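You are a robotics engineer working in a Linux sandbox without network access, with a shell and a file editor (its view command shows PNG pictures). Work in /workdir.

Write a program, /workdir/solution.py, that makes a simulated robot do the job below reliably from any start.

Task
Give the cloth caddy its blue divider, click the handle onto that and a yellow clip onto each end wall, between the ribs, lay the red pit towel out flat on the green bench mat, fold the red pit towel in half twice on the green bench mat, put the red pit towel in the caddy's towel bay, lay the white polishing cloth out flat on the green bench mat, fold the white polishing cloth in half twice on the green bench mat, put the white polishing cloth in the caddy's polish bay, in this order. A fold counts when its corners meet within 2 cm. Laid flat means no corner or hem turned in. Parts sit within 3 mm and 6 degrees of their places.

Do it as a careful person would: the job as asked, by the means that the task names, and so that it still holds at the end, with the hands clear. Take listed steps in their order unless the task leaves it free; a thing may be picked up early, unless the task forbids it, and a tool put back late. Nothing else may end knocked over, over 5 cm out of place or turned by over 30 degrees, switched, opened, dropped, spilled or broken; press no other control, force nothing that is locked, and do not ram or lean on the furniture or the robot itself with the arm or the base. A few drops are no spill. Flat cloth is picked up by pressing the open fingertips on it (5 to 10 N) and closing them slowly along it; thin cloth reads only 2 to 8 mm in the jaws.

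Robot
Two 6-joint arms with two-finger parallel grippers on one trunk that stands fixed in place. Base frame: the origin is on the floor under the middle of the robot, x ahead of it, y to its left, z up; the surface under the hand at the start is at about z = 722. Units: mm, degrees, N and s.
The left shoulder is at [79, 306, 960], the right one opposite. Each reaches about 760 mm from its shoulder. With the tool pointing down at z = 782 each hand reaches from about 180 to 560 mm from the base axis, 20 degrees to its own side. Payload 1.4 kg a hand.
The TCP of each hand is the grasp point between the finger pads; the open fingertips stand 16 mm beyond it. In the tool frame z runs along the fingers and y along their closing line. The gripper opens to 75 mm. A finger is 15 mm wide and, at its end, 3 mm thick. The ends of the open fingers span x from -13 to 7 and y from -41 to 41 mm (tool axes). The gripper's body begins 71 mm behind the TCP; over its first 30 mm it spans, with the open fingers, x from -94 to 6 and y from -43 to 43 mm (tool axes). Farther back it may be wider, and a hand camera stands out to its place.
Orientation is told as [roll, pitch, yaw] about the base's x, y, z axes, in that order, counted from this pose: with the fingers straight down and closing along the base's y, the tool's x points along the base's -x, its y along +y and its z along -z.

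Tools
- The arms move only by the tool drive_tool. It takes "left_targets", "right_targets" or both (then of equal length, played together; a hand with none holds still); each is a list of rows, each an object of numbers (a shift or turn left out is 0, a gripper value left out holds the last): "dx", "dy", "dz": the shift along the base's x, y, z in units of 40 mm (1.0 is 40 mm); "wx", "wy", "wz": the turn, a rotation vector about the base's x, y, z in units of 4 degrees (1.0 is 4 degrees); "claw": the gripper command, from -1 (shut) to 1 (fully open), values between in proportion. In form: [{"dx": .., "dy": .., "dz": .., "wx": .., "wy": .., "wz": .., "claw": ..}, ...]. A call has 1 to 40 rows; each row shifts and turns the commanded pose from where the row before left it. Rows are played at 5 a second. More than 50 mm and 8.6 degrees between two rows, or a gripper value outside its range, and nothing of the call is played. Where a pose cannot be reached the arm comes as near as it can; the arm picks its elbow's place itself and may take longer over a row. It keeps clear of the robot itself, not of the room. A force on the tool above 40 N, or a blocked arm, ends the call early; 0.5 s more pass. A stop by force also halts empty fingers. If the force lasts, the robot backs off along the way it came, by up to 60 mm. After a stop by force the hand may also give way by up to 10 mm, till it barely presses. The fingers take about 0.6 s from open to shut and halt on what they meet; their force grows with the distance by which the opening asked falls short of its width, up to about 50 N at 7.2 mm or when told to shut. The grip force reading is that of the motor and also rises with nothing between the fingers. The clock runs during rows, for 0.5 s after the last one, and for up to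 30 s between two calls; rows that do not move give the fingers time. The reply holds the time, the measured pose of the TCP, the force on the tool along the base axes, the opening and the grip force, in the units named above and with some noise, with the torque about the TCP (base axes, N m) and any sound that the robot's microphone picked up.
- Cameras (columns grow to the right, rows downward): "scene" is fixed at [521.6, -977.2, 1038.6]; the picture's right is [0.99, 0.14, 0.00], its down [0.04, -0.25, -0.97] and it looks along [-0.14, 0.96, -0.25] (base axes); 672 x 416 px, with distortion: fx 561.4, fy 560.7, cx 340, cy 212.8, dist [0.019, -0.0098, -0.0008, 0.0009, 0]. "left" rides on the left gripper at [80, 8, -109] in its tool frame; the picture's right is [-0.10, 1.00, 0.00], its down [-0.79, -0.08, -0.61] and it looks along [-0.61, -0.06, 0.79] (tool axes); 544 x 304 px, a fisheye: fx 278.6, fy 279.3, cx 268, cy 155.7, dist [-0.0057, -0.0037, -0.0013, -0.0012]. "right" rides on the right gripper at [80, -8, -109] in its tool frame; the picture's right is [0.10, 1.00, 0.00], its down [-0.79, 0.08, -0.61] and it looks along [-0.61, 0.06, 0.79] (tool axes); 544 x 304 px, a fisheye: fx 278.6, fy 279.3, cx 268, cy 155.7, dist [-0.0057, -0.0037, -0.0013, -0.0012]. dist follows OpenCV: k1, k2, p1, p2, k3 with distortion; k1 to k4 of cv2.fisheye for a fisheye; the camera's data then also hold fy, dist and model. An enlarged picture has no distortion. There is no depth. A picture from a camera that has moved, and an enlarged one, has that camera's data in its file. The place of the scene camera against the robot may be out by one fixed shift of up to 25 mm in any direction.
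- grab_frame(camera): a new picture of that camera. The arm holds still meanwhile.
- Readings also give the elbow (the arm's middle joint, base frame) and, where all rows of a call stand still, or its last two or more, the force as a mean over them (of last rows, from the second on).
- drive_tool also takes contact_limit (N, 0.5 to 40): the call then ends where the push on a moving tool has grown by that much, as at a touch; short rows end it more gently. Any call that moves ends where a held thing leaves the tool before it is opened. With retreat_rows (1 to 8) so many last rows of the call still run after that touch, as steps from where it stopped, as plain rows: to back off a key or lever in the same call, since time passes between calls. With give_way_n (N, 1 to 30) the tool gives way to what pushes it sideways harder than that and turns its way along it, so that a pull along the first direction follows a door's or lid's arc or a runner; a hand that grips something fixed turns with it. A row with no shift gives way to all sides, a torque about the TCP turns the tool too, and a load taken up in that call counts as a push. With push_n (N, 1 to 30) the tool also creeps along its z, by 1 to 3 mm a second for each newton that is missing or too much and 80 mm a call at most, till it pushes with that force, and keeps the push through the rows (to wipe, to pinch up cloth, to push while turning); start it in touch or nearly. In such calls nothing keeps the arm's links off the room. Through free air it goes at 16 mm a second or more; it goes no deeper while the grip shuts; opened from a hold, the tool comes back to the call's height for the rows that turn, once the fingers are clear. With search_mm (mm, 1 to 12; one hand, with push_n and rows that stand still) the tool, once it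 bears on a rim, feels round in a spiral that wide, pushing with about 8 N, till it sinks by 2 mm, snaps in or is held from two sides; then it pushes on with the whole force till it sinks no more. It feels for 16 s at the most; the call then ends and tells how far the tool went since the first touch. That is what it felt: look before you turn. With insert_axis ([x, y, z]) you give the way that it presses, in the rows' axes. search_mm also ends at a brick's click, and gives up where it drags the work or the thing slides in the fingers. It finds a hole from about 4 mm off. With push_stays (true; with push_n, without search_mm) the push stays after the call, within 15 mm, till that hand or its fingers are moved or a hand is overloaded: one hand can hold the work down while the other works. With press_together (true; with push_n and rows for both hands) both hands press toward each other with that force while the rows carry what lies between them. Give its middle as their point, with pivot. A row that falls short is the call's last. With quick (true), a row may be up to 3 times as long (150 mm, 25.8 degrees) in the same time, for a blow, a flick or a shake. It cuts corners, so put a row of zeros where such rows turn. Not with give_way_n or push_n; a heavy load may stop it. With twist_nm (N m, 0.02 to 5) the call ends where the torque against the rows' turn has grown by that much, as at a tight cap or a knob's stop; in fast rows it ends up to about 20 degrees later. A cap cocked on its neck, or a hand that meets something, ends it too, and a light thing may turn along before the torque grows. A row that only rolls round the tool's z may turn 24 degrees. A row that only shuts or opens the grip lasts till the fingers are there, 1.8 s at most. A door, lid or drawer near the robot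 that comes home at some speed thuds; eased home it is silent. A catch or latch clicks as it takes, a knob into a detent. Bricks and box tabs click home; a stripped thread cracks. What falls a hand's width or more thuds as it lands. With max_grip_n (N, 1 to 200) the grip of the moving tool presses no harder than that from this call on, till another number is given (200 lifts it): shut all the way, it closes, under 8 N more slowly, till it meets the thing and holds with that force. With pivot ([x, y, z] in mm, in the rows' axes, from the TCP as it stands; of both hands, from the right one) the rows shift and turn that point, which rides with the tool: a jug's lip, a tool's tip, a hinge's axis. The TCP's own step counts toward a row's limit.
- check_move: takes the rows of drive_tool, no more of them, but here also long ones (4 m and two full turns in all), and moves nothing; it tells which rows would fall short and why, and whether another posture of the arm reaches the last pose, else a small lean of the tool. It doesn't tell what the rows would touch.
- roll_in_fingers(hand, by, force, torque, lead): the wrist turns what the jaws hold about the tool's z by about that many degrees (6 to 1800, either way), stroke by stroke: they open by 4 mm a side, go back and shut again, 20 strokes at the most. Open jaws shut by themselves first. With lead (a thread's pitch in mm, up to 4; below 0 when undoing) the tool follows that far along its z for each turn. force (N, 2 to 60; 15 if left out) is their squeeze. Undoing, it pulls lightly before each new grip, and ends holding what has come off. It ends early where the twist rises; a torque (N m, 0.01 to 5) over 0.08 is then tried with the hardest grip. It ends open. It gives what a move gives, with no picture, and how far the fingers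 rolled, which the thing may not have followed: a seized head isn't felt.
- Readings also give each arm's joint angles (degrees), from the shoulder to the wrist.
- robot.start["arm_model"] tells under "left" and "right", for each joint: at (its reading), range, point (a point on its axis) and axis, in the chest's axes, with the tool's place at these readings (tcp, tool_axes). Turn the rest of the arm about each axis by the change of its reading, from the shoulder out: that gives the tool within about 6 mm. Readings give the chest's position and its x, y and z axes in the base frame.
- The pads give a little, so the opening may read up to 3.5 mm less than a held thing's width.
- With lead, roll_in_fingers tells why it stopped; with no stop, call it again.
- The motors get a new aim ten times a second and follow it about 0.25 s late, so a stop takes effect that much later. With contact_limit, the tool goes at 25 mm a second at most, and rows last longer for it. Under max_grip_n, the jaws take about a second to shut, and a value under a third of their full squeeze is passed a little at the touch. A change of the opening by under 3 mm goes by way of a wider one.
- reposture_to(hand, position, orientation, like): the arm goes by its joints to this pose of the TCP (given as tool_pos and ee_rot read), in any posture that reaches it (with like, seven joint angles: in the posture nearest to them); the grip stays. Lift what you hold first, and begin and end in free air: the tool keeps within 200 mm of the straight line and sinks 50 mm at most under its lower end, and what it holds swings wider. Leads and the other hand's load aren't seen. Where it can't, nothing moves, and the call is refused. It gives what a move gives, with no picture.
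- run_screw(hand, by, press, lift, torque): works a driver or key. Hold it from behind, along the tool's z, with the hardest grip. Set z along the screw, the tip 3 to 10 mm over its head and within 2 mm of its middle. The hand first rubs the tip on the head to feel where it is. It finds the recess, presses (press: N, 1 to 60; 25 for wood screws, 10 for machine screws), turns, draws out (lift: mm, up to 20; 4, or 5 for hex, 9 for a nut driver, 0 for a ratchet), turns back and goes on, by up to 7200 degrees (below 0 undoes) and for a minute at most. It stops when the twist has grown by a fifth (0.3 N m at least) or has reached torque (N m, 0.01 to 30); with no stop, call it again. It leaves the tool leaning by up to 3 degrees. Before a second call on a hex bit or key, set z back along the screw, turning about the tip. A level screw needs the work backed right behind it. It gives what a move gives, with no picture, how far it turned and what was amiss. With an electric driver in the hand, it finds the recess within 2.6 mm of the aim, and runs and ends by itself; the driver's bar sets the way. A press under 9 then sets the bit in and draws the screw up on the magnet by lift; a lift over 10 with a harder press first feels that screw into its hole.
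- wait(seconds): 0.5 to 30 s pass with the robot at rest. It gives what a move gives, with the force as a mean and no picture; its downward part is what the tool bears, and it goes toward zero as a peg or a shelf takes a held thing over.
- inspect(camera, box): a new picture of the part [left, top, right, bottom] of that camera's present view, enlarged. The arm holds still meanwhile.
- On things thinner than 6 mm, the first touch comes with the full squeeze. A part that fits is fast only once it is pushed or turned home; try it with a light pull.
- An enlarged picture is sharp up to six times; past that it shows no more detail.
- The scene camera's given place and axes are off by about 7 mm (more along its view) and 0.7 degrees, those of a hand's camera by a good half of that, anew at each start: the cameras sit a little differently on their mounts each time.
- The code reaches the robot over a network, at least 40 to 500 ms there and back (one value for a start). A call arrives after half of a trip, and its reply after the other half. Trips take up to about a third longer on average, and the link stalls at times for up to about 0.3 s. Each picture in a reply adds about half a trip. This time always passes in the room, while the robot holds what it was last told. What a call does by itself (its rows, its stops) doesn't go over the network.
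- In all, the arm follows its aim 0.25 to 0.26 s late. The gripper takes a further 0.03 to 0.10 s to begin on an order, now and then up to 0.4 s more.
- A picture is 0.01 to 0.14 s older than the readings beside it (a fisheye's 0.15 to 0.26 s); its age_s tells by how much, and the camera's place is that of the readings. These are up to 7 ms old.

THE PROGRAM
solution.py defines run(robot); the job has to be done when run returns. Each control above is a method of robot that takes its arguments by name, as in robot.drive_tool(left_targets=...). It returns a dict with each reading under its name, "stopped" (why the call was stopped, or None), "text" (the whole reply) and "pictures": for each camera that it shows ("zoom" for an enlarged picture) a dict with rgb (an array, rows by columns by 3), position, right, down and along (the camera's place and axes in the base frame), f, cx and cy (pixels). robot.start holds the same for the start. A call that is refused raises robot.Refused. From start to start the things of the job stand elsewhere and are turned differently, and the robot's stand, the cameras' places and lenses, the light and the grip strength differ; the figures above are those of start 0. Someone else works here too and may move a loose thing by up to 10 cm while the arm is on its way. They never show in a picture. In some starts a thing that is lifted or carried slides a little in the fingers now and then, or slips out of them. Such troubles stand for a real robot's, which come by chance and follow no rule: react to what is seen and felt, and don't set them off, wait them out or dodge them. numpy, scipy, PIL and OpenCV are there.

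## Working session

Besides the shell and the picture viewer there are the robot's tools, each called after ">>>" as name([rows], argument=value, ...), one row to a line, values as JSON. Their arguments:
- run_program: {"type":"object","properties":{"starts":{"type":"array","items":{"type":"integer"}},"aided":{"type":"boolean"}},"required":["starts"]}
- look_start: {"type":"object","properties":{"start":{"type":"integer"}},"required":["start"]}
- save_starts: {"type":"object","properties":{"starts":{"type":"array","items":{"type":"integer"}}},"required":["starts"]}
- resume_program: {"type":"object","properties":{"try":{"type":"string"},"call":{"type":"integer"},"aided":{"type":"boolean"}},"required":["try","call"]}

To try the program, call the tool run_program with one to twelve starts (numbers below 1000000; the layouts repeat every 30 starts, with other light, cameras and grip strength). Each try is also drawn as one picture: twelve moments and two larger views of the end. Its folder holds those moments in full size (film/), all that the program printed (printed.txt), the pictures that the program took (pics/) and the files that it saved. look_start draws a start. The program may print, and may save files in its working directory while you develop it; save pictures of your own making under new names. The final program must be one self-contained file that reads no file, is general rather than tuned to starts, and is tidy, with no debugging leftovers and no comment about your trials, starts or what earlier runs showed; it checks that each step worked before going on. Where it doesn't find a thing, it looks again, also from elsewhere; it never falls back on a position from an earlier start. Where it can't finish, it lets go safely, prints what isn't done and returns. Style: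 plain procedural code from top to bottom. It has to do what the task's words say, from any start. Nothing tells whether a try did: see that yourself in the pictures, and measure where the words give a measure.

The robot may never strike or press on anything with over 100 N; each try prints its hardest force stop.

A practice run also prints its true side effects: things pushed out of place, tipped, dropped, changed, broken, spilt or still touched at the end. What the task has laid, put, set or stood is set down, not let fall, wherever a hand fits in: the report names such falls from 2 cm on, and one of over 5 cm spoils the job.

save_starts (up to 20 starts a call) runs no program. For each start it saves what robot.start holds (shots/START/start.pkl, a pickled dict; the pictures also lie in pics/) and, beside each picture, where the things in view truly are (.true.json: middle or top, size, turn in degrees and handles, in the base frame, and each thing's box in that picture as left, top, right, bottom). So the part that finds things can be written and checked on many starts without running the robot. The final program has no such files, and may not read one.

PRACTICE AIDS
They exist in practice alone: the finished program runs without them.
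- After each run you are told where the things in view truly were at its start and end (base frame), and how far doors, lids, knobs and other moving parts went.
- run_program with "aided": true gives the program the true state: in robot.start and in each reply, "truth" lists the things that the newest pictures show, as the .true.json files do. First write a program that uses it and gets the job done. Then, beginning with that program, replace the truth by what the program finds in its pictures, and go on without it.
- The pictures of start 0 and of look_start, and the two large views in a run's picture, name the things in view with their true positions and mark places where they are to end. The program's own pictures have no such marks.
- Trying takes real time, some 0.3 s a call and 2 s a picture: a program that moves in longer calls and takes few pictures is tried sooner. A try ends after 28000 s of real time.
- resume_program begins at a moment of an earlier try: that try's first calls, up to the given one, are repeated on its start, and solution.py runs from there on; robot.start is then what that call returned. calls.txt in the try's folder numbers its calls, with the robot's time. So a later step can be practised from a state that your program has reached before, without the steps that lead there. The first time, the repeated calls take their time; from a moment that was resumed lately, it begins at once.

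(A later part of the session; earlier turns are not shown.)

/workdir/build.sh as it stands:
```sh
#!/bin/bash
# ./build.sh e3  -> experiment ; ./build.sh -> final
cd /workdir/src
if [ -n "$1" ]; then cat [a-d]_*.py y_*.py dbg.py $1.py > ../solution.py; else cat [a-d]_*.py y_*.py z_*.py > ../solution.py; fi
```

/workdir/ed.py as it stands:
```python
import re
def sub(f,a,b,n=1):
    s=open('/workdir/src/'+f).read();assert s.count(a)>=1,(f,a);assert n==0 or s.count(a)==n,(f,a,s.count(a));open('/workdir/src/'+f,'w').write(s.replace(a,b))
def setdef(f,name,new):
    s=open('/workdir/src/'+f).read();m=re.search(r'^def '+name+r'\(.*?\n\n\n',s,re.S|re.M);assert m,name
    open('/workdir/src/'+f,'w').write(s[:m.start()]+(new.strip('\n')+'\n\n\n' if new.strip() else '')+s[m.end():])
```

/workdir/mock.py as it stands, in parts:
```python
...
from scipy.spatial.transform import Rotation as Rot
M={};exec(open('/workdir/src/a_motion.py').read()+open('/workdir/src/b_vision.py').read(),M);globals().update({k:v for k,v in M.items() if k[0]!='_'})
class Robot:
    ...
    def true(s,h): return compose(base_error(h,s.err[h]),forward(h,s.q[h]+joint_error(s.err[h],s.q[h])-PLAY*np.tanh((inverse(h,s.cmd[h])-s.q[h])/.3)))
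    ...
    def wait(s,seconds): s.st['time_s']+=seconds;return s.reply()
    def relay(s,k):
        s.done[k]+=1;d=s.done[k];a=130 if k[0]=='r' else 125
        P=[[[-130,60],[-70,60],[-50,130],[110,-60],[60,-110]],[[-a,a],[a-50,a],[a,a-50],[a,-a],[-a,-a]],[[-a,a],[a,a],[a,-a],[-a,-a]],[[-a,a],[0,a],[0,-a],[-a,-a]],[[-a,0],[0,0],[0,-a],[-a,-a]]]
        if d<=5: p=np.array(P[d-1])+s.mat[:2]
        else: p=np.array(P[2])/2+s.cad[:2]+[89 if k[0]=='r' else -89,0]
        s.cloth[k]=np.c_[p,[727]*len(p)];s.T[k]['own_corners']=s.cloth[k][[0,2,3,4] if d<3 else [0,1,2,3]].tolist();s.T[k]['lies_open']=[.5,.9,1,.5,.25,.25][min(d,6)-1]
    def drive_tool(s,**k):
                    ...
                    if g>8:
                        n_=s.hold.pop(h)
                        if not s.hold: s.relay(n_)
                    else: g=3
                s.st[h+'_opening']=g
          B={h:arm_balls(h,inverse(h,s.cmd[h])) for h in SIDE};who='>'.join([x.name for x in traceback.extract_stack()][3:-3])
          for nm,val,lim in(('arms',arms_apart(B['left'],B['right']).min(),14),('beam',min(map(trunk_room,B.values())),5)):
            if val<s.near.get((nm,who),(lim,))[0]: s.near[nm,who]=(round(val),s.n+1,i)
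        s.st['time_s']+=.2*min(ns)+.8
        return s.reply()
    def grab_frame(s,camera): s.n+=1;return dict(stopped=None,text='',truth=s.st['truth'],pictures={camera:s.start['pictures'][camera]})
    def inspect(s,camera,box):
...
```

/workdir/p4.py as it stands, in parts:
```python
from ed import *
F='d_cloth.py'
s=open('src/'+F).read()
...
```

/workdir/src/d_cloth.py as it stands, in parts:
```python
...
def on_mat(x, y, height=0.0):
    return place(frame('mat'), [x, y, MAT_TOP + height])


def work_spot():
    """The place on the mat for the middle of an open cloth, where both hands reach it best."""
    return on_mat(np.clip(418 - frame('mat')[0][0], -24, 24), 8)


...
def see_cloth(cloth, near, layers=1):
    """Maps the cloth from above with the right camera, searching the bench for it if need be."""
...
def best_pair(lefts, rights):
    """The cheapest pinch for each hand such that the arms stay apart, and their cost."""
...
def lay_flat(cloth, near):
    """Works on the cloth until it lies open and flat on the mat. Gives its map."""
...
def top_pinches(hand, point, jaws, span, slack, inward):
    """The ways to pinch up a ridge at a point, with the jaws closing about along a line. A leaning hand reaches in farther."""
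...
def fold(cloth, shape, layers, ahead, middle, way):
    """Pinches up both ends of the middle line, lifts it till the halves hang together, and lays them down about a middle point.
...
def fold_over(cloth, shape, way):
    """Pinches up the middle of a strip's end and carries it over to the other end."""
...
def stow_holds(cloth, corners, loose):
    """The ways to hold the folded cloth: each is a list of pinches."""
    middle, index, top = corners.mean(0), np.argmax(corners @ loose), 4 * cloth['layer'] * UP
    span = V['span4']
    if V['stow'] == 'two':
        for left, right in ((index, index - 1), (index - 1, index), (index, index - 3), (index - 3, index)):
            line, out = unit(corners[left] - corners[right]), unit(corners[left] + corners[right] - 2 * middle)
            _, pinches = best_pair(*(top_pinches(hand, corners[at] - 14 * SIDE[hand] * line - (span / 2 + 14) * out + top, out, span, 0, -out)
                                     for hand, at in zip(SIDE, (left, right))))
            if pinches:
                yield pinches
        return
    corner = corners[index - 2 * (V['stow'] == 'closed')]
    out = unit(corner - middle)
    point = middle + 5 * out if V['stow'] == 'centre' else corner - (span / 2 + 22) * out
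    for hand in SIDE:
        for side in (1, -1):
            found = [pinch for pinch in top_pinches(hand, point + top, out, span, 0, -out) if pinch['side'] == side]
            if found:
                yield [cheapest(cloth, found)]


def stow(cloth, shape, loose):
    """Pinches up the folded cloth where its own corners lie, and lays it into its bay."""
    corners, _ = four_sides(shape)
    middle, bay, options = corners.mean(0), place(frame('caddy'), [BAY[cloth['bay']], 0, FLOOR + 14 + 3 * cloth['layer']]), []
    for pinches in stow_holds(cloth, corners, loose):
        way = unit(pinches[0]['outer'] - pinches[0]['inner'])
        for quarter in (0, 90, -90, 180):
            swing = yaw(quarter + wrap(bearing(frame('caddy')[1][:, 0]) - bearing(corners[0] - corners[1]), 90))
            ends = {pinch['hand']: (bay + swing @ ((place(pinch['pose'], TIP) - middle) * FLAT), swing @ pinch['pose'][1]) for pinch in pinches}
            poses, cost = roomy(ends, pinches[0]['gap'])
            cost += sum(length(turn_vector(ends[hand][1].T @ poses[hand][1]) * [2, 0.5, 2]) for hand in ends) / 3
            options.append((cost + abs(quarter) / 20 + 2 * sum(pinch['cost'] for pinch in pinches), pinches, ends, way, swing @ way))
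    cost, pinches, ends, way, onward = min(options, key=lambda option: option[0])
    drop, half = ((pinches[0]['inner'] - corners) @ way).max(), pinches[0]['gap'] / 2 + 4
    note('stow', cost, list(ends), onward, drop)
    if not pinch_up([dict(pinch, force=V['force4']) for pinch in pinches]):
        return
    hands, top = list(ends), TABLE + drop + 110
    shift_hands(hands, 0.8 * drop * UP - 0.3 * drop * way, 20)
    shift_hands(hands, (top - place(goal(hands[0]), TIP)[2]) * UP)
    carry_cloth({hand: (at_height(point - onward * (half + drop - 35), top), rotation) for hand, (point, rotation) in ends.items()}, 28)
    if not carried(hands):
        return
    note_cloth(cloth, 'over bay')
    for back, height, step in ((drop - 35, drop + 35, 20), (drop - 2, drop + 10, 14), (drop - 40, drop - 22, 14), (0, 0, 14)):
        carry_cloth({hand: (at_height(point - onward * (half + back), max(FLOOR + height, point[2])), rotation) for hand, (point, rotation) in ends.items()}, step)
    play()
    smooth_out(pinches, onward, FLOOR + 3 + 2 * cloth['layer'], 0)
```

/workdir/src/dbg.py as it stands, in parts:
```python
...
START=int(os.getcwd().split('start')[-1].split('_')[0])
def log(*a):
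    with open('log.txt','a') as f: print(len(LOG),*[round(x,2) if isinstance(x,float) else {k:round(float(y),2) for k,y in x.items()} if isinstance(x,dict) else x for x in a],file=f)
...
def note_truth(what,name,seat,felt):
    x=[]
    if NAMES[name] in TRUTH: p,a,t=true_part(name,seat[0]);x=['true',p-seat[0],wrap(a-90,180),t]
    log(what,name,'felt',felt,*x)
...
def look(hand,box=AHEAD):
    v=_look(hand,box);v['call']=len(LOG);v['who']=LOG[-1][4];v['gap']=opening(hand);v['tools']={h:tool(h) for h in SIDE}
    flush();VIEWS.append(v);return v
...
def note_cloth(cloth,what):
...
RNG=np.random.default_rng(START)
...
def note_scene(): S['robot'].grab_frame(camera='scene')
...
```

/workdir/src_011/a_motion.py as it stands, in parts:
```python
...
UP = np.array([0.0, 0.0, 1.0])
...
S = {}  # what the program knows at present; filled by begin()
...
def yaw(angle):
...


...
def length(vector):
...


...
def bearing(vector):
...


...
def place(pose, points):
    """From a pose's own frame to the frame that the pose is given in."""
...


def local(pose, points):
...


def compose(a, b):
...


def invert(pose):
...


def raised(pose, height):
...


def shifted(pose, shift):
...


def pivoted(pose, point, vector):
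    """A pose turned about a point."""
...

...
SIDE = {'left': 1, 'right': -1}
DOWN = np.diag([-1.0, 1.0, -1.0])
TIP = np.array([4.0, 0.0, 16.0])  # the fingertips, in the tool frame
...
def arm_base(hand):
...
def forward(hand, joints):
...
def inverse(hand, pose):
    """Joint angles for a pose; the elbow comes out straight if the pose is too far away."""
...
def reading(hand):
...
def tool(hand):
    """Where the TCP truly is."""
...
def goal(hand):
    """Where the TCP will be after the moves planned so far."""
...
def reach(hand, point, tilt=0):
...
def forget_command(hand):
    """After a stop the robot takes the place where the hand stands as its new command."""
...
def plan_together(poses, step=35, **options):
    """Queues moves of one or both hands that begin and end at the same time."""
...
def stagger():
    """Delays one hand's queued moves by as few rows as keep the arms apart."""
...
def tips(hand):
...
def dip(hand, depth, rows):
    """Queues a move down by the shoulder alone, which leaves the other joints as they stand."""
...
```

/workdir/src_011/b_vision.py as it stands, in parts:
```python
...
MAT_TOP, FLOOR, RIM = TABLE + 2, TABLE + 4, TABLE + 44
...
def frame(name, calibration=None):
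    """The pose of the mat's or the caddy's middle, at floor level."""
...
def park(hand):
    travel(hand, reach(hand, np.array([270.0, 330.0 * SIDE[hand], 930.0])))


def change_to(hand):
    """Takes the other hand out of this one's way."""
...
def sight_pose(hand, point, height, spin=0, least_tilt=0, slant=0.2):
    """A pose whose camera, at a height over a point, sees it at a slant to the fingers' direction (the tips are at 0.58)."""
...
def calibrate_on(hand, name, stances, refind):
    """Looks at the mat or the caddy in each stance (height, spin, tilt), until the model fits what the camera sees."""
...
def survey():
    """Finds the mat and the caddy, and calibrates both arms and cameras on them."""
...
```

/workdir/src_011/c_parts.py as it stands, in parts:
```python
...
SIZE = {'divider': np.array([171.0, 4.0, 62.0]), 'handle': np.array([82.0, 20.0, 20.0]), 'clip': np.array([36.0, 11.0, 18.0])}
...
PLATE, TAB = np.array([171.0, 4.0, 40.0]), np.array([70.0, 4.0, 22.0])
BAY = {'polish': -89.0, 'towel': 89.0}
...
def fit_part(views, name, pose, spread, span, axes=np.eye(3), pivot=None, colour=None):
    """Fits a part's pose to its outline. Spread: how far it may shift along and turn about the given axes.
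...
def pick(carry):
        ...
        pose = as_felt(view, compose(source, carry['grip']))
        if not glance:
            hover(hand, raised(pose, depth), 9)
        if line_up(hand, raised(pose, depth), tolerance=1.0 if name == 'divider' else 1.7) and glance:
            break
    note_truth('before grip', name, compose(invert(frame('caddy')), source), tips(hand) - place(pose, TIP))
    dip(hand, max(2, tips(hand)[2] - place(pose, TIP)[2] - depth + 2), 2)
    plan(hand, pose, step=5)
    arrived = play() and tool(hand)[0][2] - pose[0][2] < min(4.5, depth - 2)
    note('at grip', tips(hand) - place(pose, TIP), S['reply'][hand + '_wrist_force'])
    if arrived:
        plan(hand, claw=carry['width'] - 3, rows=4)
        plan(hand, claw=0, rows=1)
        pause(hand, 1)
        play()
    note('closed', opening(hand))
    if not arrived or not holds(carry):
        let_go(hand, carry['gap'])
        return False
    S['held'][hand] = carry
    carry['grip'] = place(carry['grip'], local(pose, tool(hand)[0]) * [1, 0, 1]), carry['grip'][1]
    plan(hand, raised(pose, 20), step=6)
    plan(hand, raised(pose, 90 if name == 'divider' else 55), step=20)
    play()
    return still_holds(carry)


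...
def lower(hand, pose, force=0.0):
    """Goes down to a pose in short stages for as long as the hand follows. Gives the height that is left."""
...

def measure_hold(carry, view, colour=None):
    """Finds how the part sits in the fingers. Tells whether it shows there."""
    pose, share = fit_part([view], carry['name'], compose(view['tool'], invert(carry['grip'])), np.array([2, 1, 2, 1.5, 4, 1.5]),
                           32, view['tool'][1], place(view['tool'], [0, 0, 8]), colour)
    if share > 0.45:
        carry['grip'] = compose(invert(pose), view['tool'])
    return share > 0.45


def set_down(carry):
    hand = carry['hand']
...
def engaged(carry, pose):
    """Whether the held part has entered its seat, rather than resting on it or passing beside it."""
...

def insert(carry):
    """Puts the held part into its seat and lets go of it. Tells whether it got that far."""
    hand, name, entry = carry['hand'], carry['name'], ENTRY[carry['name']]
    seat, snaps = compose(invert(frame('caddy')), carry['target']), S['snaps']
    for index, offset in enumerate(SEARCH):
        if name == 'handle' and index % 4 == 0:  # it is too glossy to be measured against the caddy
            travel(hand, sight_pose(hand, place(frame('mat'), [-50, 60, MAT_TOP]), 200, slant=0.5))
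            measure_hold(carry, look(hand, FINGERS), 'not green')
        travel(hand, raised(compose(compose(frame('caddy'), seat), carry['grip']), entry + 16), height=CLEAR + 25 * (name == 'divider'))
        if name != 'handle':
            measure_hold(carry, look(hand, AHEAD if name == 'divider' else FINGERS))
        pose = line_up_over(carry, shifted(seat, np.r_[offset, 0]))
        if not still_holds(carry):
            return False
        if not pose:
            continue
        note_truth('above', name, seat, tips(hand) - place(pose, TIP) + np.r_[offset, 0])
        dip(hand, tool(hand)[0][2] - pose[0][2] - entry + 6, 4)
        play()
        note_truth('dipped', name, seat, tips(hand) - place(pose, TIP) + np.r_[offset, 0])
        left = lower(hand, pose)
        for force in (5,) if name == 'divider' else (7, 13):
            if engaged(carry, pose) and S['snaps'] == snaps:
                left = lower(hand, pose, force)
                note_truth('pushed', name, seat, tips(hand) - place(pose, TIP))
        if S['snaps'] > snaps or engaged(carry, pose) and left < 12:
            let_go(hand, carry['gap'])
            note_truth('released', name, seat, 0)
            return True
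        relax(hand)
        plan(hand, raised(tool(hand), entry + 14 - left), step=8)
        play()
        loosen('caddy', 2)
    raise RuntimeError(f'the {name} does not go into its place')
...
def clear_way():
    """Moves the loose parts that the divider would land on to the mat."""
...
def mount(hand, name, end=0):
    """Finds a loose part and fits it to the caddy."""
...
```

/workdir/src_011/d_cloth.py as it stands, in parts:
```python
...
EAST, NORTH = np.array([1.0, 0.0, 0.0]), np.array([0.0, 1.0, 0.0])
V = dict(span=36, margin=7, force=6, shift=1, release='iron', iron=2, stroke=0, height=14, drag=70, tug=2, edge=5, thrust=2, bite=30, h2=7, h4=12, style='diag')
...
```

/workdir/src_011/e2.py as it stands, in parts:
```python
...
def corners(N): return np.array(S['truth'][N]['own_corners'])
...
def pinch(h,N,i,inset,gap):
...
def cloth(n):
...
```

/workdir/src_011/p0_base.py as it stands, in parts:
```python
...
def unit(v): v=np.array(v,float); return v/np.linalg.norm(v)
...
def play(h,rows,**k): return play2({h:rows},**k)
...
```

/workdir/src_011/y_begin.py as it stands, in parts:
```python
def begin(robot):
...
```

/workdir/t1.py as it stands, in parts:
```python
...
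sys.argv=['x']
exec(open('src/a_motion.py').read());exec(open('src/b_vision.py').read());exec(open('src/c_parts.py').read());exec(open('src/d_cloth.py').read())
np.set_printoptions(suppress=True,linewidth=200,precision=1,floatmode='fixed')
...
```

```bash
cd /workdir && cat > p5.py <<'E'
from ed import *
F='c_parts.py'
sub(F,"""    arrived = play() and tool(hand)[0][2] - pose[0][2] < min(4.5, depth - 2)
""","""    for _ in range(2):
        if not play() or tool(hand)[0][2] - pose[0][2] < 2.2:
            break
        dip(hand, min(7, tool(hand)[0][2] - pose[0][2]), 2)
    arrived = play() and tool(hand)[0][2] - pose[0][2] < min(4.5, depth - 2)
""")
sub(F,"    carry['grip'] = place(carry['grip'], local(pose","    carry['grip'] = carry['picked'] = place(carry['grip'], local(pose")
setdef(F,'measure_hold','''
def measure_hold(carry, view, colour=None):
    """Finds how the part sits in the fingers: as it was picked up, or else slid from where it last showed."""
    for grip, spread in ((carry['picked'], [1.2, 0.7, 0.8, 1, 2, 1]), (carry['grip'], [4, 1, 4, 1.5, 10, 1.5])):
        pose, share = fit_part([view], carry['name'], compose(view['tool'], invert(grip)), np.array(spread), 32,
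                               view['tool'][1], place(view['tool'], [0, 0, 8]), colour)
        if share > 0.42:
            carry['grip'] = compose(invert(pose), view['tool'])
            return
''')
sub(F,'''def insert(carry):''','''def feel_in(hand, force):
    """Lets the robot feel round for the opening that the held part rests beside."""
    S['reply'] = S['robot'].drive_tool(**{hand + '_targets': [{'claw': -1.0}] * 3}, push_n=force, search_mm=5, insert_axis=[0, 0, -1])
    S['snaps'] += 'heard: snap' in S['reply']['text'] or 'heard: click' in S['reply']['text']
    forget_command(hand)


def insert(carry):''')
sub(F,"""        left = lower(hand, pose)
        for force""","""        left = lower(hand, pose)
        if not engaged(carry, pose) and V.get('feel'):
            feel_in(hand, 9)
            left = tool(hand)[0][2] - pose[0][2]
            note_truth('searched', name, seat, tips(hand) - place(pose, TIP))
        for force""")
sub(F,"shifted(seat, np.r_[offset, 0]))","shifted(seat, np.r_[offset, 0] + V.get('feel', 0) * (name != 'divider') * yaw(RNG.uniform(0, 360))[0]))")
open('src/e8.py','w').write('''LIMIT=2100
PLAN={32:('A',),47:('A',),59:('A',),40:('A',),
      33:('W',dict(stow='two',span4=40),dict(stow='corner',span4=70,fold2='drape')),
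      36:('W',dict(stow='corner',span4=46),dict(stow='centre',span4=74,fold2='over')),
      55:('W',dict(stow='closed',span4=40),dict(stow='corner',span4=60,fold2='over')),
      84:('W',dict(stow='two',span4=46),dict(stow='closed',span4=60,fold2='drape')),
      35:('R',dict(stow='corner',span4=56),dict(stow='corner',span4=74,fold2='over')),
      34:('R',dict(stow='two',span4=36),dict(stow='centre',span4=74,fold2='drape')),
      48:('R',dict(stow='closed',span4=46),dict(stow='corner',span4=66,fold2='drape')),
      41:('W',dict(stow='corner',span4=40),dict(stow='centre',span4=64,fold2='over'))}
def resync(hand):
    if S.pop('felt',0):
        a=reading(hand);log('command off',a[0]-S['command'][hand][0],inverse(hand,a)-inverse(hand,S['command'][hand]),S['lead'][hand])
        try:
            S['reply']=S['robot'].reposture_to(hand=hand,position=(np.array(S['reply'][hand+'_tool_pos'])+[0,0,20]).tolist(),orientation=list(S['reply'][hand+'_ee_rot']))
            forget_command(hand);S['command'][hand]=raised(a,20);log('reposture',reading(hand)[0]-a[0])
        except S['robot'].Refused as e: log('refused',e)
_feel,_travel=feel_in,travel
def feel_in(hand,force): _feel(hand,force);S['felt']=hand
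def travel(hand,*a,**k):
    if S.get('felt'): resync(S['felt'])
    _travel(hand,*a,**k)
def assemble():
    V['feel']=2.5 if START in(32,47) else .01
    clear_way();change_to('right');calibrate_on('right', 'caddy', [(190, -20, 40)], False)
    for h,n,e in(('right','divider',0),('left','handle',0),('left','clip',-1),('left','clip',1)):
        log('=====',n,e,S['reply']['time_s']);mount(h,n,e)
def draw(n,shape):
    red=S['cloth'] is TOWEL
    V.update(span=RNG.choice([30,38]) if shape['open']>.7 else 36,margin=RNG.choice([6,11]) if shape['open']>.7 else 7,release=RNG.choice(['plain','iron','iron']),back=RNG.choice([0,10]),shut=RNG.choice([0,0,2 if red else .8]) if shape['open']>.7 else 0)
    log('--- op',n,S['reply']['time_s'],*[V[k] for k in('span','margin','release','back','shut')])
def do(cloth,v):
    V.update(v,tries=8,draw=draw,force4=9,span2=12 if cloth is POLISHER else 20);S['cloth']=cloth
    try: shape=lay_flat(cloth,on_mat(70,-250));log('FLAT')
    except RuntimeError as e:
        log(e);shape=see_cloth(cloth,work_spot())
        if shape['open']<.85: return
    V.update(shut=0,release='iron',back=0)
    log('===== fold',S['reply']['time_s'],v)
    over=v.get('fold2')=='over';way=frame('mat')[1]@yaw(180 if over else 155)[:,0];mid=on_mat(np.clip(390-frame('mat')[0][0],-42,0),8 if over else 15)
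    for i in range(2):
        fold(cloth,shape,1,EAST,mid,way);shape=see_cloth(cloth,mid,2)
        if shape['open']<.75: break
    log('===== fold2',S['reply']['time_s'])
    for i in range(2):
        if over: fold_over(cloth,shape,NORTH);loose=NORTH+EAST;m2=mid+65*NORTH
        else: w2=yaw(210)[:,0];m2=mid+[0,10,0];fold(cloth,shape,2,yaw(-90)@way,m2,w2);loose=yaw(-15)[:,0]
        shape=see_cloth(cloth,m2,4)
        if shape['open']<.42: break
    note_scene();log('===== stow',S['reply']['time_s'],V['stow'])
    stow(cloth,shape,loose);plan_together({h:pivoted(raised(goal(h),40*(goal(h)[0][2]<850)),arm_base(h),9*SIDE[h]*UP) for h in SIDE});park('right');play()
    travel('left',sight_pose('left',place(frame('caddy'),[BAY[cloth['bay']],0,FLOOR]),260),75);stagger();look('left');note_cloth(cloth,'stowed')
    return True
def main(robot):
    begin(robot);survey();p=PLAN[START]
    S['holder']=((on_mat(190,75,30),np.eye(3)),np.array([30.,180,64]))
    if p[0]=='A':
        assemble();S['holder']=((on_mat(190,75,6),np.eye(3)),np.array([44.,134,16]))
        if time.time()-T0<900: do(*[(TOWEL,dict(stow='corner',span4=72,fold2='over')),(POLISHER,dict(stow='two',span4=40))][START%2])
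        return
    S['fitted']=[((np.array([0,0,746.]),yaw(90)),PLATE),((np.array([0,0,777.]),yaw(90)),TAB),((np.array([0,0,788.]),yaw(90)),SIZE['handle'])]
    jobs=[(POLISHER,p[1]),(TOWEL,p[2])][::1 if p[0]=='W' else -1]
    if do(*jobs[0]) and time.time()-T0<1150: do(*jobs[1])
''')
s=open('mock.py').read()
s=s.replace("    def relay(s,k):","""    def reposture_to(s,hand,position,orientation):
        s.cmd[hand]=(np.array(position),Rot.from_euler('xyz',orientation,degrees=True).as_matrix()@DOWN);return s.drive_tool(**{hand+'_targets':[{}]})
    def relay(s,k):""")
s=s.replace("a=130 if k[0]=='r' else 125","a=130;who=[x.name for x in traceback.extract_stack()]")
s=s.replace("""        if d<=5: p=np.array(P[d-1])+s.mat[:2]
""","""        P.insert(2,[[-a,a-50],[-a+50,a],[a,a],[a,-a],[-a+50,-a],[-a,-a+50]]);d-=d>3
        if 'fold' in who:
            l,r=(place(s.true(h),TIP) for h in SIDE);R=yaw(bearing(l-r)-90);b=a if length(l-r)>150 else a/2;p=((l+r)/2+np.array([[-17,b,0],[113,b,0],[113,-b,0],[-17,-b,0]])@R.T)[:,:2]
        elif d<=5: p=np.array(P[s.done[k]-1])+s.mat[:2]
""")
s=s.replace("        s.st['time_s']+=.2*min(ns)+.8\n","""        s.st['time_s']+=.2*min(ns)+.8
        if 'search_mm' in k: s.cmd={h:forward(h,s.q[h]) if h+'_targets' in k else s.cmd[h] for h in SIDE}
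""")
open('mock.py','w').write(s)
E
python3 p5.py; ./build.sh e8; (timeout 560 python3 mock.py 33 36 55 84 47 > /tmp/m1.txt 2>&1 &  timeout 560 python3 mock.py 35 34 48 41 32 > /tmp/m2.txt 2>&1; wait); cat /tmp/m1.txt /tmp/m2.txt | cut -c1-700; grep -h "heard" runs/011_*/log.txt | cut -c1-200 | sort | uniq | head -5
```

```text
33 calls 77 sim s 194 lowest 724 cpu 9.3 [] {}
    if do(*jobs[0]) and time.time()-T0<1150: do(*jobs[1])
  File "/workdir/solution.py", line 2111, in do
    log('===== fold',S['reply']['time_s'],v)
  File "/workdir/solution.py", line 1991, in log
    with open('log.txt','a') as f: print(len(LOG),*[round(x,2) if isinstance(x,float) else {k:round(float(y),2) for k,y in x.items()} if isinstance(x,dict) else x for x in a],file=f)
ValueError: could not convert string to float: 'two'

77 END sim 193.4 real 9.28 cpu 9.52
36 calls 68 sim s 184 lowest 723 cpu 9.3 [] {}
    if do(*jobs[0]) and time.time()-T0<1150: do(*jobs[1])
  File "/workdir/solution.py", line 2111, in do
    log('===== fold',S['reply']['time_s'],v)
  File "/workdir/solution.py", line 1991, in log
    with open('log.txt','a') as f: print(len(LOG),*[round(x,2) if isinstance(x,float) else {k:round(float(y),2) for k,y in x.items()} if isinstance(x,dict) else x for x in a],file=f)
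ValueError: could not convert string to float: 'corner'

68 END sim 183.6 real 9.2 cpu 18.42
55 calls 65 sim s 175 lowest 724 cpu 9.8 [] {}
    if do(*jobs[0]) and time.time()-T0<1150: do(*jobs[1])
  File "/workdir/solution.py", line 2111, in do
    log('===== fold',S['reply']['time_s'],v)
  File "/workdir/solution.py", line 1991, in log
    with open('log.txt','a') as f: print(len(LOG),*[round(x,2) if isinstance(x,float) else {k:round(float(y),2) for k,y in x.items()} if isinstance(x,dict) else x for x in a],file=f)
ValueError: could not convert string to float: 'closed'

65 END sim 174.6 real 9.68 cpu 27.79
84 calls 67 sim s 178 lowest 724 cpu 9.1 [] {}
    if do(*jobs[0]) and time.time()-T0<1150: do(*jobs[1])
  File "/workdir/solution.py", line 2111, in do
    log('===== fold',S['reply']['time_s'],v)
  File "/workdir/solution.py", line 1991, in log
    with open('log.txt','a') as f: print(len(LOG),*[round(x,2) if isinstance(x,float) else {k:round(float(y),2) for k,y in x.items()} if isinstance(x,dict) else x for x in a],file=f)
ValueError: could not convert string to float: 'two'

67 END sim 178.0 real 9.01 cpu 36.52
47 calls 190 sim s 336 lowest 724 cpu 13.0 [] {}
    assemble();S['holder']=((on_mat(190,75,6),np.eye(3)),np.array([44.,134,16]))
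  File "/workdir/solution.py", line 2099, in assemble
    log('=====',n,e,S['reply']['time_s']);mount(h,n,e)
  File "/workdir/solution.py", line 1298, in mount
    sources, loose = find_parts(hand, name)
  File "/workdir/solution.py", line 947, in find_parts
    raise RuntimeError(f'no loose {name} was found standing upright')
RuntimeError: no loose clip was found standing upright
35 calls 66 sim s 179 lowest 724 cpu 8.3 [] {}
    if do(*jobs[0]) and time.time()-T0<1150: do(*jobs[1])
  File "/workdir/solution.py", line 2111, in do
    log('===== fold',S['reply']['time_s'],v)
  File "/workdir/solution.py", line 1991, in log
    with open('log.txt','a') as f: print(len(LOG),*[round(x,2) if isinstance(x,float) else {k:round(float(y),2) for k,y in x.items()} if isinstance(x,dict) else x for x in a],file=f)
ValueError: could not convert string to float: 'corner'

66 END sim 178.8 real 8.26 cpu 8.83
34 calls 79 sim s 196 lowest 724 cpu 9.2 [] {}
    if do(*jobs[0]) and time.time()-T0<1150: do(*jobs[1])
  File "/workdir/solution.py", line 2111, in do
    log('===== fold',S['reply']['time_s'],v)
  File "/workdir/solution.py", line 1991, in log
    with open('log.txt','a') as f: print(len(LOG),*[round(x,2) if isinstance(x,float) else {k:round(float(y),2) for k,y in x.items()} if isinstance(x,dict) else x for x in a],file=f)
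ValueError: could not convert string to float: 'centre'

79 END sim 195.4 real 9.11 cpu 17.95
48 calls 79 sim s 194 lowest 724 cpu 10.3 [] {}
    if do(*jobs[0]) and time.time()-T0<1150: do(*jobs[1])
  File "/workdir/solution.py", line 2111, in do
    log('===== fold',S['reply']['time_s'],v)
  File "/workdir/solution.py", line 1991, in log
    with open('log.txt','a') as f: print(len(LOG),*[round(x,2) if isinstance(x,float) else {k:round(float(y),2) for k,y in x.items()} if isinstance(x,dict) else x for x in a],file=f)
ValueError: could not convert string to float: 'corner'

79 END sim 193.4 real 10.23 cpu 28.09
41 calls 68 sim s 188 lowest 723 cpu 9.4 [] {}
    if do(*jobs[0]) and time.time()-T0<1150: do(*jobs[1])
  File "/workdir/solution.py", line 2111, in do
    log('===== fold',S['reply']['time_s'],v)
  File "/workdir/solution.py", line 1991, in log
    with open('log.txt','a') as f: print(len(LOG),*[round(x,2) if isinstance(x,float) else {k:round(float(y),2) for k,y in x.items()} if isinstance(x,dict) else x for x in a],file=f)
ValueError: could not convert string to float: 'corner'

68 END sim 187.4 real 9.35 cpu 37.4
32 calls 216 sim s 364 lowest 724 cpu 7.7 [] {}
    assemble();S['holder']=((on_mat(190,75,6),np.eye(3)),np.array([44.,134,16]))
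  File "/workdir/solution.py", line 2099, in assemble
    log('=====',n,e,S['reply']['time_s']);mount(h,n,e)
  File "/workdir/solution.py", line 1298, in mount
    sources, loose = find_parts(hand, name)
  File "/workdir/solution.py", line 947, in find_parts
    raise RuntimeError(f'no loose {name} was found standing upright')
RuntimeError: no loose clip was found standing upright
119 TEXT assemble>mount>insert>lower ['heard: snap']
136 TEXT assemble>mount>insert>lower ['heard: snap']
152 TEXT assemble>mount>insert>lower ['heard: snap']
238 TEXT assemble>mount>made_fast>press_home ['heard: snap', 'stopped in row 7 (left hand): the arm was blocked (hand on something outside); the commanded pose is now the measured one']
```

```bash
cd /workdir && sed -i "s/log('===== fold',S\['reply'\]\['time_s'\],v)/log('===== fold',S['reply']['time_s'],str(v))/" src/e8.py && sed -i "s/grep -A14 EXC log.txt 2>\/dev\/null|grep -v \"\\\\\\\\^\"|tail -8/grep -B3 Error log.txt|grep -v \"\\\\\\\\^\"|tail -3/" mock.py && tail -1 mock.py | cut -c150- && ./build.sh e8; cat > mk.sh <<'E'
#!/bin/bash
# mock runs on two cores
a=();b=();i=0;for s in "$@"; do if ((i%2)); then b+=($s); else a+=($s); fi; i=$((i+1)); done
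timeout 560 python3 mock.py "${a[@]}" > /tmp/m1.txt 2>&1 &
timeout 560 python3 mock.py "${b[@]}" > /tmp/m2.txt 2>&1; wait; cat /tmp/m1.txt /tmp/m2.txt | cut -c1-520
E
chmod +x mk.sh; ./mk.sh 33 36 55 84 35 34 48 41
```

```text
s.system('grep -B3 Error log.txt|grep -v "\\^"|tail -3')
33 calls 190 sim s 511 lowest 723 cpu 22.3 [] {}
55 calls 168 sim s 471 lowest 723 cpu 18.6 [('do>lay_flat>spread>pinch_up', (128, 'left', [-52.0, 93.0, 29.0, 21.0, 65.0, -25.0]))] {}
35 calls 172 sim s 484 lowest 723 cpu 19.9 [] {('arms', 'do>stow>pinch_up>approach'): (-12, 90, 15), ('arms', 'do>stow>carried'): (6, 93, 4)}
48 calls 190 sim s 506 lowest 723 cpu 22.0 [] {}
36 calls 176 sim s 500 lowest 723 cpu 19.8 [] {('arms', 'do>stow>pinch_up>approach'): (-10, 166, 26), ('arms', 'do>stow>pinch_up'): (-9, 167, 0)}
84 calls 167 sim s 471 lowest 723 cpu 19.6 [] {('arms', 'do>stow>smooth_out>drop_cloth'): (11, 94, 22)}
34 calls 190 sim s 509 lowest 723 cpu 21.1 [] {}
41 calls 174 sim s 503 lowest 723 cpu 20.2 [] {('arms', 'do>stow>pinch_up>approach'): (-10, 164, 33), ('arms', 'do>stow>pinch_up'): (-11, 165, 0), ('arms', 'do>stow>carried'): (10, 167, 0)}
```

```bash
cd /workdir && for s in 33 55 35 48 36 84 34 41; do echo == $s; grep "stow \|=====\|shut" /tmp/mock_start$s/log.txt | sed -n '/===== fold /,/ stow [0-9.]* \[/p' | cut -c1-75 | sed -e 's/open 3 //; s/ Fz.*//; s/===== fold .*/F1/; s/===== fold2.*/F2/' | cut -d' ' -f2- | tr '\n' ';' | tr -s ' ' | cut -c1-900; echo; done; python3 t33.py /tmp/mock_start36 166 | tail -5
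```

```text
== 33
F1;shut left tilt 12 dir 0 off [16.8 -1.7 0.8];shut right tilt 0 dir 0 off [16.2 -0.9 0.2];F2;shut left tilt 44 dir 65 off [24.8 -4.6 1.3];shut right tilt 24 dir 55 off [23.6 2.0 0.1];===== stow 247.0 two;stow 7.53 ['left', 'right'] [ 1.0 -0.0 0.0] 74.36;F1;shut left tilt 12 dir 0 off [15.3 -0.0 0.7];shut right tilt 0 dir 0 off [12.7 -0.9 0.1];F2;shut left tilt 44 dir 65 off [30.9 -1.7 1.8];shut right tilt 24 dir 55 off [27.9 -0.7 0.9];===== stow 480.6 corner;stow 4.17 ['right'] [ 0.7 -0.7 0.0] 82.47;

== 55
F1;shut left tilt 30 dir 10 off [15.3 -4.2 -0.9];shut right tilt 0 dir 0 off [16.2 2.1 -1.2];F2;shut left tilt 40 dir 65 off [24.9 -2.8 -2.6];shut right tilt 12 dir 65 off [23.2 1.0 -0.4];===== stow 227.8 closed;stow 2.4 ['left'] [-0.7 0.7 0.0] 119.53;F1;shut left tilt 30 dir 9 off [14.0 -1.7 -1.7];shut right tilt 0 dir -1 off [14.3 2.8 -0.8];F2;shut right tilt 11 dir -90 off [20.6 -2.0 -1.5];===== stow 438.8 corner;stow 9.34 ['right'] [-0.7 0.7 0.0] 94.28;

== 35
F1;shut left tilt 12 dir 0 off [14.7 0.2 0.4];shut right tilt 0 dir 0 off [11.7 2.1 -0.4];F2;shut right tilt 11 dir -89 off [19.2 -0.3 -0.4];===== stow 233.2 corner;stow 2.4 ['left'] [0.7 0.7 0.0] 81.13;F1;shut left tilt 12 dir 0 off [15.9 -1.3 0.2];shut right tilt 0 dir 0 off [15.0 1.5 -0.1];F2;shut left tilt 48 dir 66 off [25.1 -4.0 0.9];shut right tilt 24 dir 66 off [23.3 2.3 1.4];===== stow 452.0 corner;stow 6.46 ['right'] [-0.7 -0.7 0.0] 103.2;

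== 48
F1;shut left tilt 12 dir 0 off [14.5 0.8 0.4];shut right tilt 0 dir 0 off [13.3 1.7 0.2];F2;shut left tilt 44 dir 65 off [31.9 -0.2 0.2];shut right tilt 24 dir 55 off [26.8 0.1 0.9];===== stow 246.4 corner;stow 5.44 ['right'] [ 0.7 -0.7 0.0] 86.58;F1;shut left tilt 12 dir -1 off [16.4 -1.3 0.9];shut right tilt 0 dir -1 off [15.6 1.5 0.5];F2;shut left tilt 44 dir 65 off [25.1 -4.0 1.0];shut right tilt 24 dir 55 off [22.8 2.6 1.5];===== stow 475.8 closed;stow 0.92 ['left'] [-0.7 0.7 0.0] 113.02;

== 36
F1;shut left tilt 22 dir 0 off [16.6 -2.3 -0.1];shut right tilt 0 dir 0 off [15.0 1.9 -1.4];F2;shut left tilt 52 dir 66 off [24.6 -5.3 0.4];shut right tilt 12 dir 66 off [24.1 2.5 -0.1];===== stow 237.2 corner;stow 6.59 ['right'] [-0.7 -0.7 0.0] 113.31;F1;shut left tilt 22 dir 0 off [15.4 -0.8 0.9];shut right tilt 0 dir 0 off [12.5 2.2 -0.7];F2;shut right tilt 11 dir -89 off [19.5 -1.0 -1.6];===== stow 468.8 centre;stow 3.2 ['left'] [0.7 0.7 0.0] 55.37;

== 84
F1;shut left tilt 22 dir 0 off [17.1 -2.7 0.0];shut right tilt 0 dir 0 off [15.4 1.6 -0.1];F2;shut left tilt 52 dir 66 off [25.6 -4.1 -2.1];shut right tilt 12 dir 66 off [22.8 1.0 0.2];===== stow 231.8 two;stow 206.68 ['left', 'right'] [1.0 0.0 0.0] 68.27;F1;shut left tilt 22 dir 0 off [14.4 -1.1 -0.0];shut right tilt 0 dir 0 off [13.0 2.0 0.1];F2;shut left tilt 52 dir 66 off [29.8 0.5 -2.3];shut right tilt 12 dir 66 off [26.7 -0.6 1.0];===== stow 440.6 closed;stow 6.5 ['left'] [-0.7 -0.7 0.0] 92.6;

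== 34
F1;shut left tilt 12 dir 0 off [14.0 1.1 -0.6];shut right tilt 0 dir 0 off [14.6 2.3 0.2];F2;shut left tilt 44 dir 65 off [30.5 -2.2 0.6];shut right tilt 24 dir 55 off [27.8 -1.6 0.7];===== stow 248.6 centre;stow 3.93 ['right'] [ 0.7 -0.7 0.0] 54.98;F1;shut left tilt 12 dir 0 off [15.3 -1.1 0.2];shut right tilt 0 dir 0 off [16.3 1.7 0.0];F2;shut left tilt 44 dir 65 off [24.0 -4.7 -0.4];shut right tilt 24 dir 55 off [23.5 1.0 -0.1];===== stow 476.0 two;stow 448.78 ['left', 'right'] [ 1.0 -0.0 0.0] 77.93;

== 41
F1;shut left tilt 22 dir 0 off [15.9 -3.7 -0.1];shut right tilt 0 dir 0 off [15.2 2.1 -0.7];F2;shut left tilt 48 dir 65 off [25.2 -4.5 0.9];shut right tilt 24 dir 65 off [23.3 1.7 0.6];===== stow 240.0 corner;stow 8.38 ['right'] [-0.7 -0.7 0.0] 119.42;F1;shut left tilt 22 dir 0 off [14.0 -2.2 0.8];shut right tilt 0 dir 0 off [13.6 2.3 -0.6];F2;shut right tilt 11 dir -89 off [20.5 -0.7 -0.9];===== stow 469.8 centre;stow 3.02 ['left'] [0.7 0.7 0.0] 61.43;

18 7 [12, 11] 102 [[389, -284, 835, -18], [268, -335, 926, -1]]
19 8 [12, 11] 107 [[391, -284, 834, -20], [268, -335, 926, -1]]
20 16 [12, 18] 89 [[385, -287, 815, -21], [268, -335, 926, -1]]
25 7 [7, 18] 89 [[383, -283, 743, -14], [268, -335, 926, -1]]
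26 -10 [7, 18] 93 [[383, -282, 743, -13], [268, -335, 926, -1]]
```

```bash
cd /workdir && cat > p6.py <<'E'
from ed import *
sub('b_vision.py',"reach(hand, np.array([270.0, 330.0 * SIDE[hand], 930.0]))","reach(hand, np.array([270.0, 330.0, 930.0] if hand == 'left' else [245.0, -430.0, 950.0]))")
sub('d_cloth.py',"""            _, pinches = best_pair(*(top_pinches(hand, corners[at] - 14 * SIDE[hand] * line - (span / 2 + 14) * out + top, out, span, 0, -out)
                                     for hand, at in zip(SIDE, (left, right))))
            if pinches:
                yield pinches
""","""            lefts, rights = (top_pinches(hand, corners[at] - 14 * SIDE[hand] * line - (span / 2 + 14) * out + top, out, span, 10, -out)
                             for hand, at in zip(SIDE, (left, right)))
            for side in (1, -1):
                _, pinches = best_pair(lefts, [pinch for pinch in rights if pinch['side'] == side])
                if pinches:
                    yield pinches
""")
sub('d_cloth.py',"way = unit(pinches[0]['outer'] - pinches[0]['inner'])","way = -pinches[0]['inward']")
sub('e8.py',"w2=yaw(210)[:,0]","w2=yaw(196)[:,0]")
sub('e8.py',"loose=yaw(-15)","loose=yaw(-29)")
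E
python3 p6.py; ./build.sh e8; ./mk.sh 33 36 84 35 34 41; grep -h " stow [0-9]" /tmp/mock_start{33,84,34}/log.txt | grep -v ===
```

```text
33 calls 185 sim s 497 lowest 723 cpu 23.7 [] {}
84 calls 173 sim s 490 lowest 723 cpu 21.7 [('do>lay_flat>spread>pinch_up', (38, 'right', [2.0, 83.0, 30.0, 66.0, 90.0, 47.0]))] {}
34 calls 192 sim s 517 lowest 723 cpu 21.8 [] {}
36 calls 175 sim s 490 lowest 723 cpu 19.6 [] {}
35 calls 171 sim s 485 lowest 724 cpu 20.9 [] {}
41 calls 173 sim s 492 lowest 723 cpu 19.0 [] {}
98 stow 10.68 ['left', 'right'] [ 1.0 -0.0  0.0] 74.18
174 stow 4.15 ['right'] [ 0.7 -0.7  0.0] 82.31
88 stow 9.48 ['left', 'right'] [1.0 0.0 0.0] 68.32
162 stow 8.84 ['left'] [-0.7 -0.7  0.0] 92.5
99 stow 3.91 ['right'] [ 0.7 -0.7  0.0] 55.02
181 stow 15.0 ['left', 'right'] [ 1.0 -0.0  0.0] 78.18
```

```bash
cd /workdir; ls; wc -l src/*.py solution.py; cat build.sh
```

```text
E.pkl
build.sh
cal0.py
cl.sh
coll.pkl
ed.py
lib.py
mk.sh
mock.py
mont.py
obs.pkl
obs2.pkl
obs3.pkl
p1.py
p2.py
p3.py
p4.py
p5.py
p6.py
pics
runs
sc.py
shots
show.py
solution.py
src
src_008
src_009
src_011
start0
sysid.pkl
t1.py
t10.py
t11.py
t12.py
t13.py
t14.py
t15.py
t16.py
t17.py
t18.py
t19.py
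t2.py
t20.py
t21.py
t22.py
t23.py
t24.py
t25.py
t26.py
t27.py
t28.py
t29.py
t3.py
t30.py
t31.py
t32.py
t33.py
t34.py
t35.py
t36.py
t37.py
t38.py
t39.py
t4.py
t40.py
t41.py
t5.py
t6.py
t7.py
t8.py
t9.py
tips.pkl
v
   437 src/a_motion.py
   405 src/b_vision.py
   469 src/c_parts.py
   664 src/d_cloth.py
    88 src/dbg.py
    92 src/e2.py
    30 src/e3.py
     6 src/e4.py
    27 src/e5.py
    25 src/e6.py
    55 src/e7.py
    63 src/e8.py
    98 src/p0_base.py
    11 src/y_begin.py
  2137 solution.py
  4607 total
#!/bin/bash
# ./build.sh e3  -> experiment ; ./build.sh -> final
cd /workdir/src
if [ -n "$1" ]; then cat [a-d]_*.py y_*.py dbg.py $1.py > ../solution.py; else cat [a-d]_*.py y_*.py z_*.py > ../solution.py; fi
```

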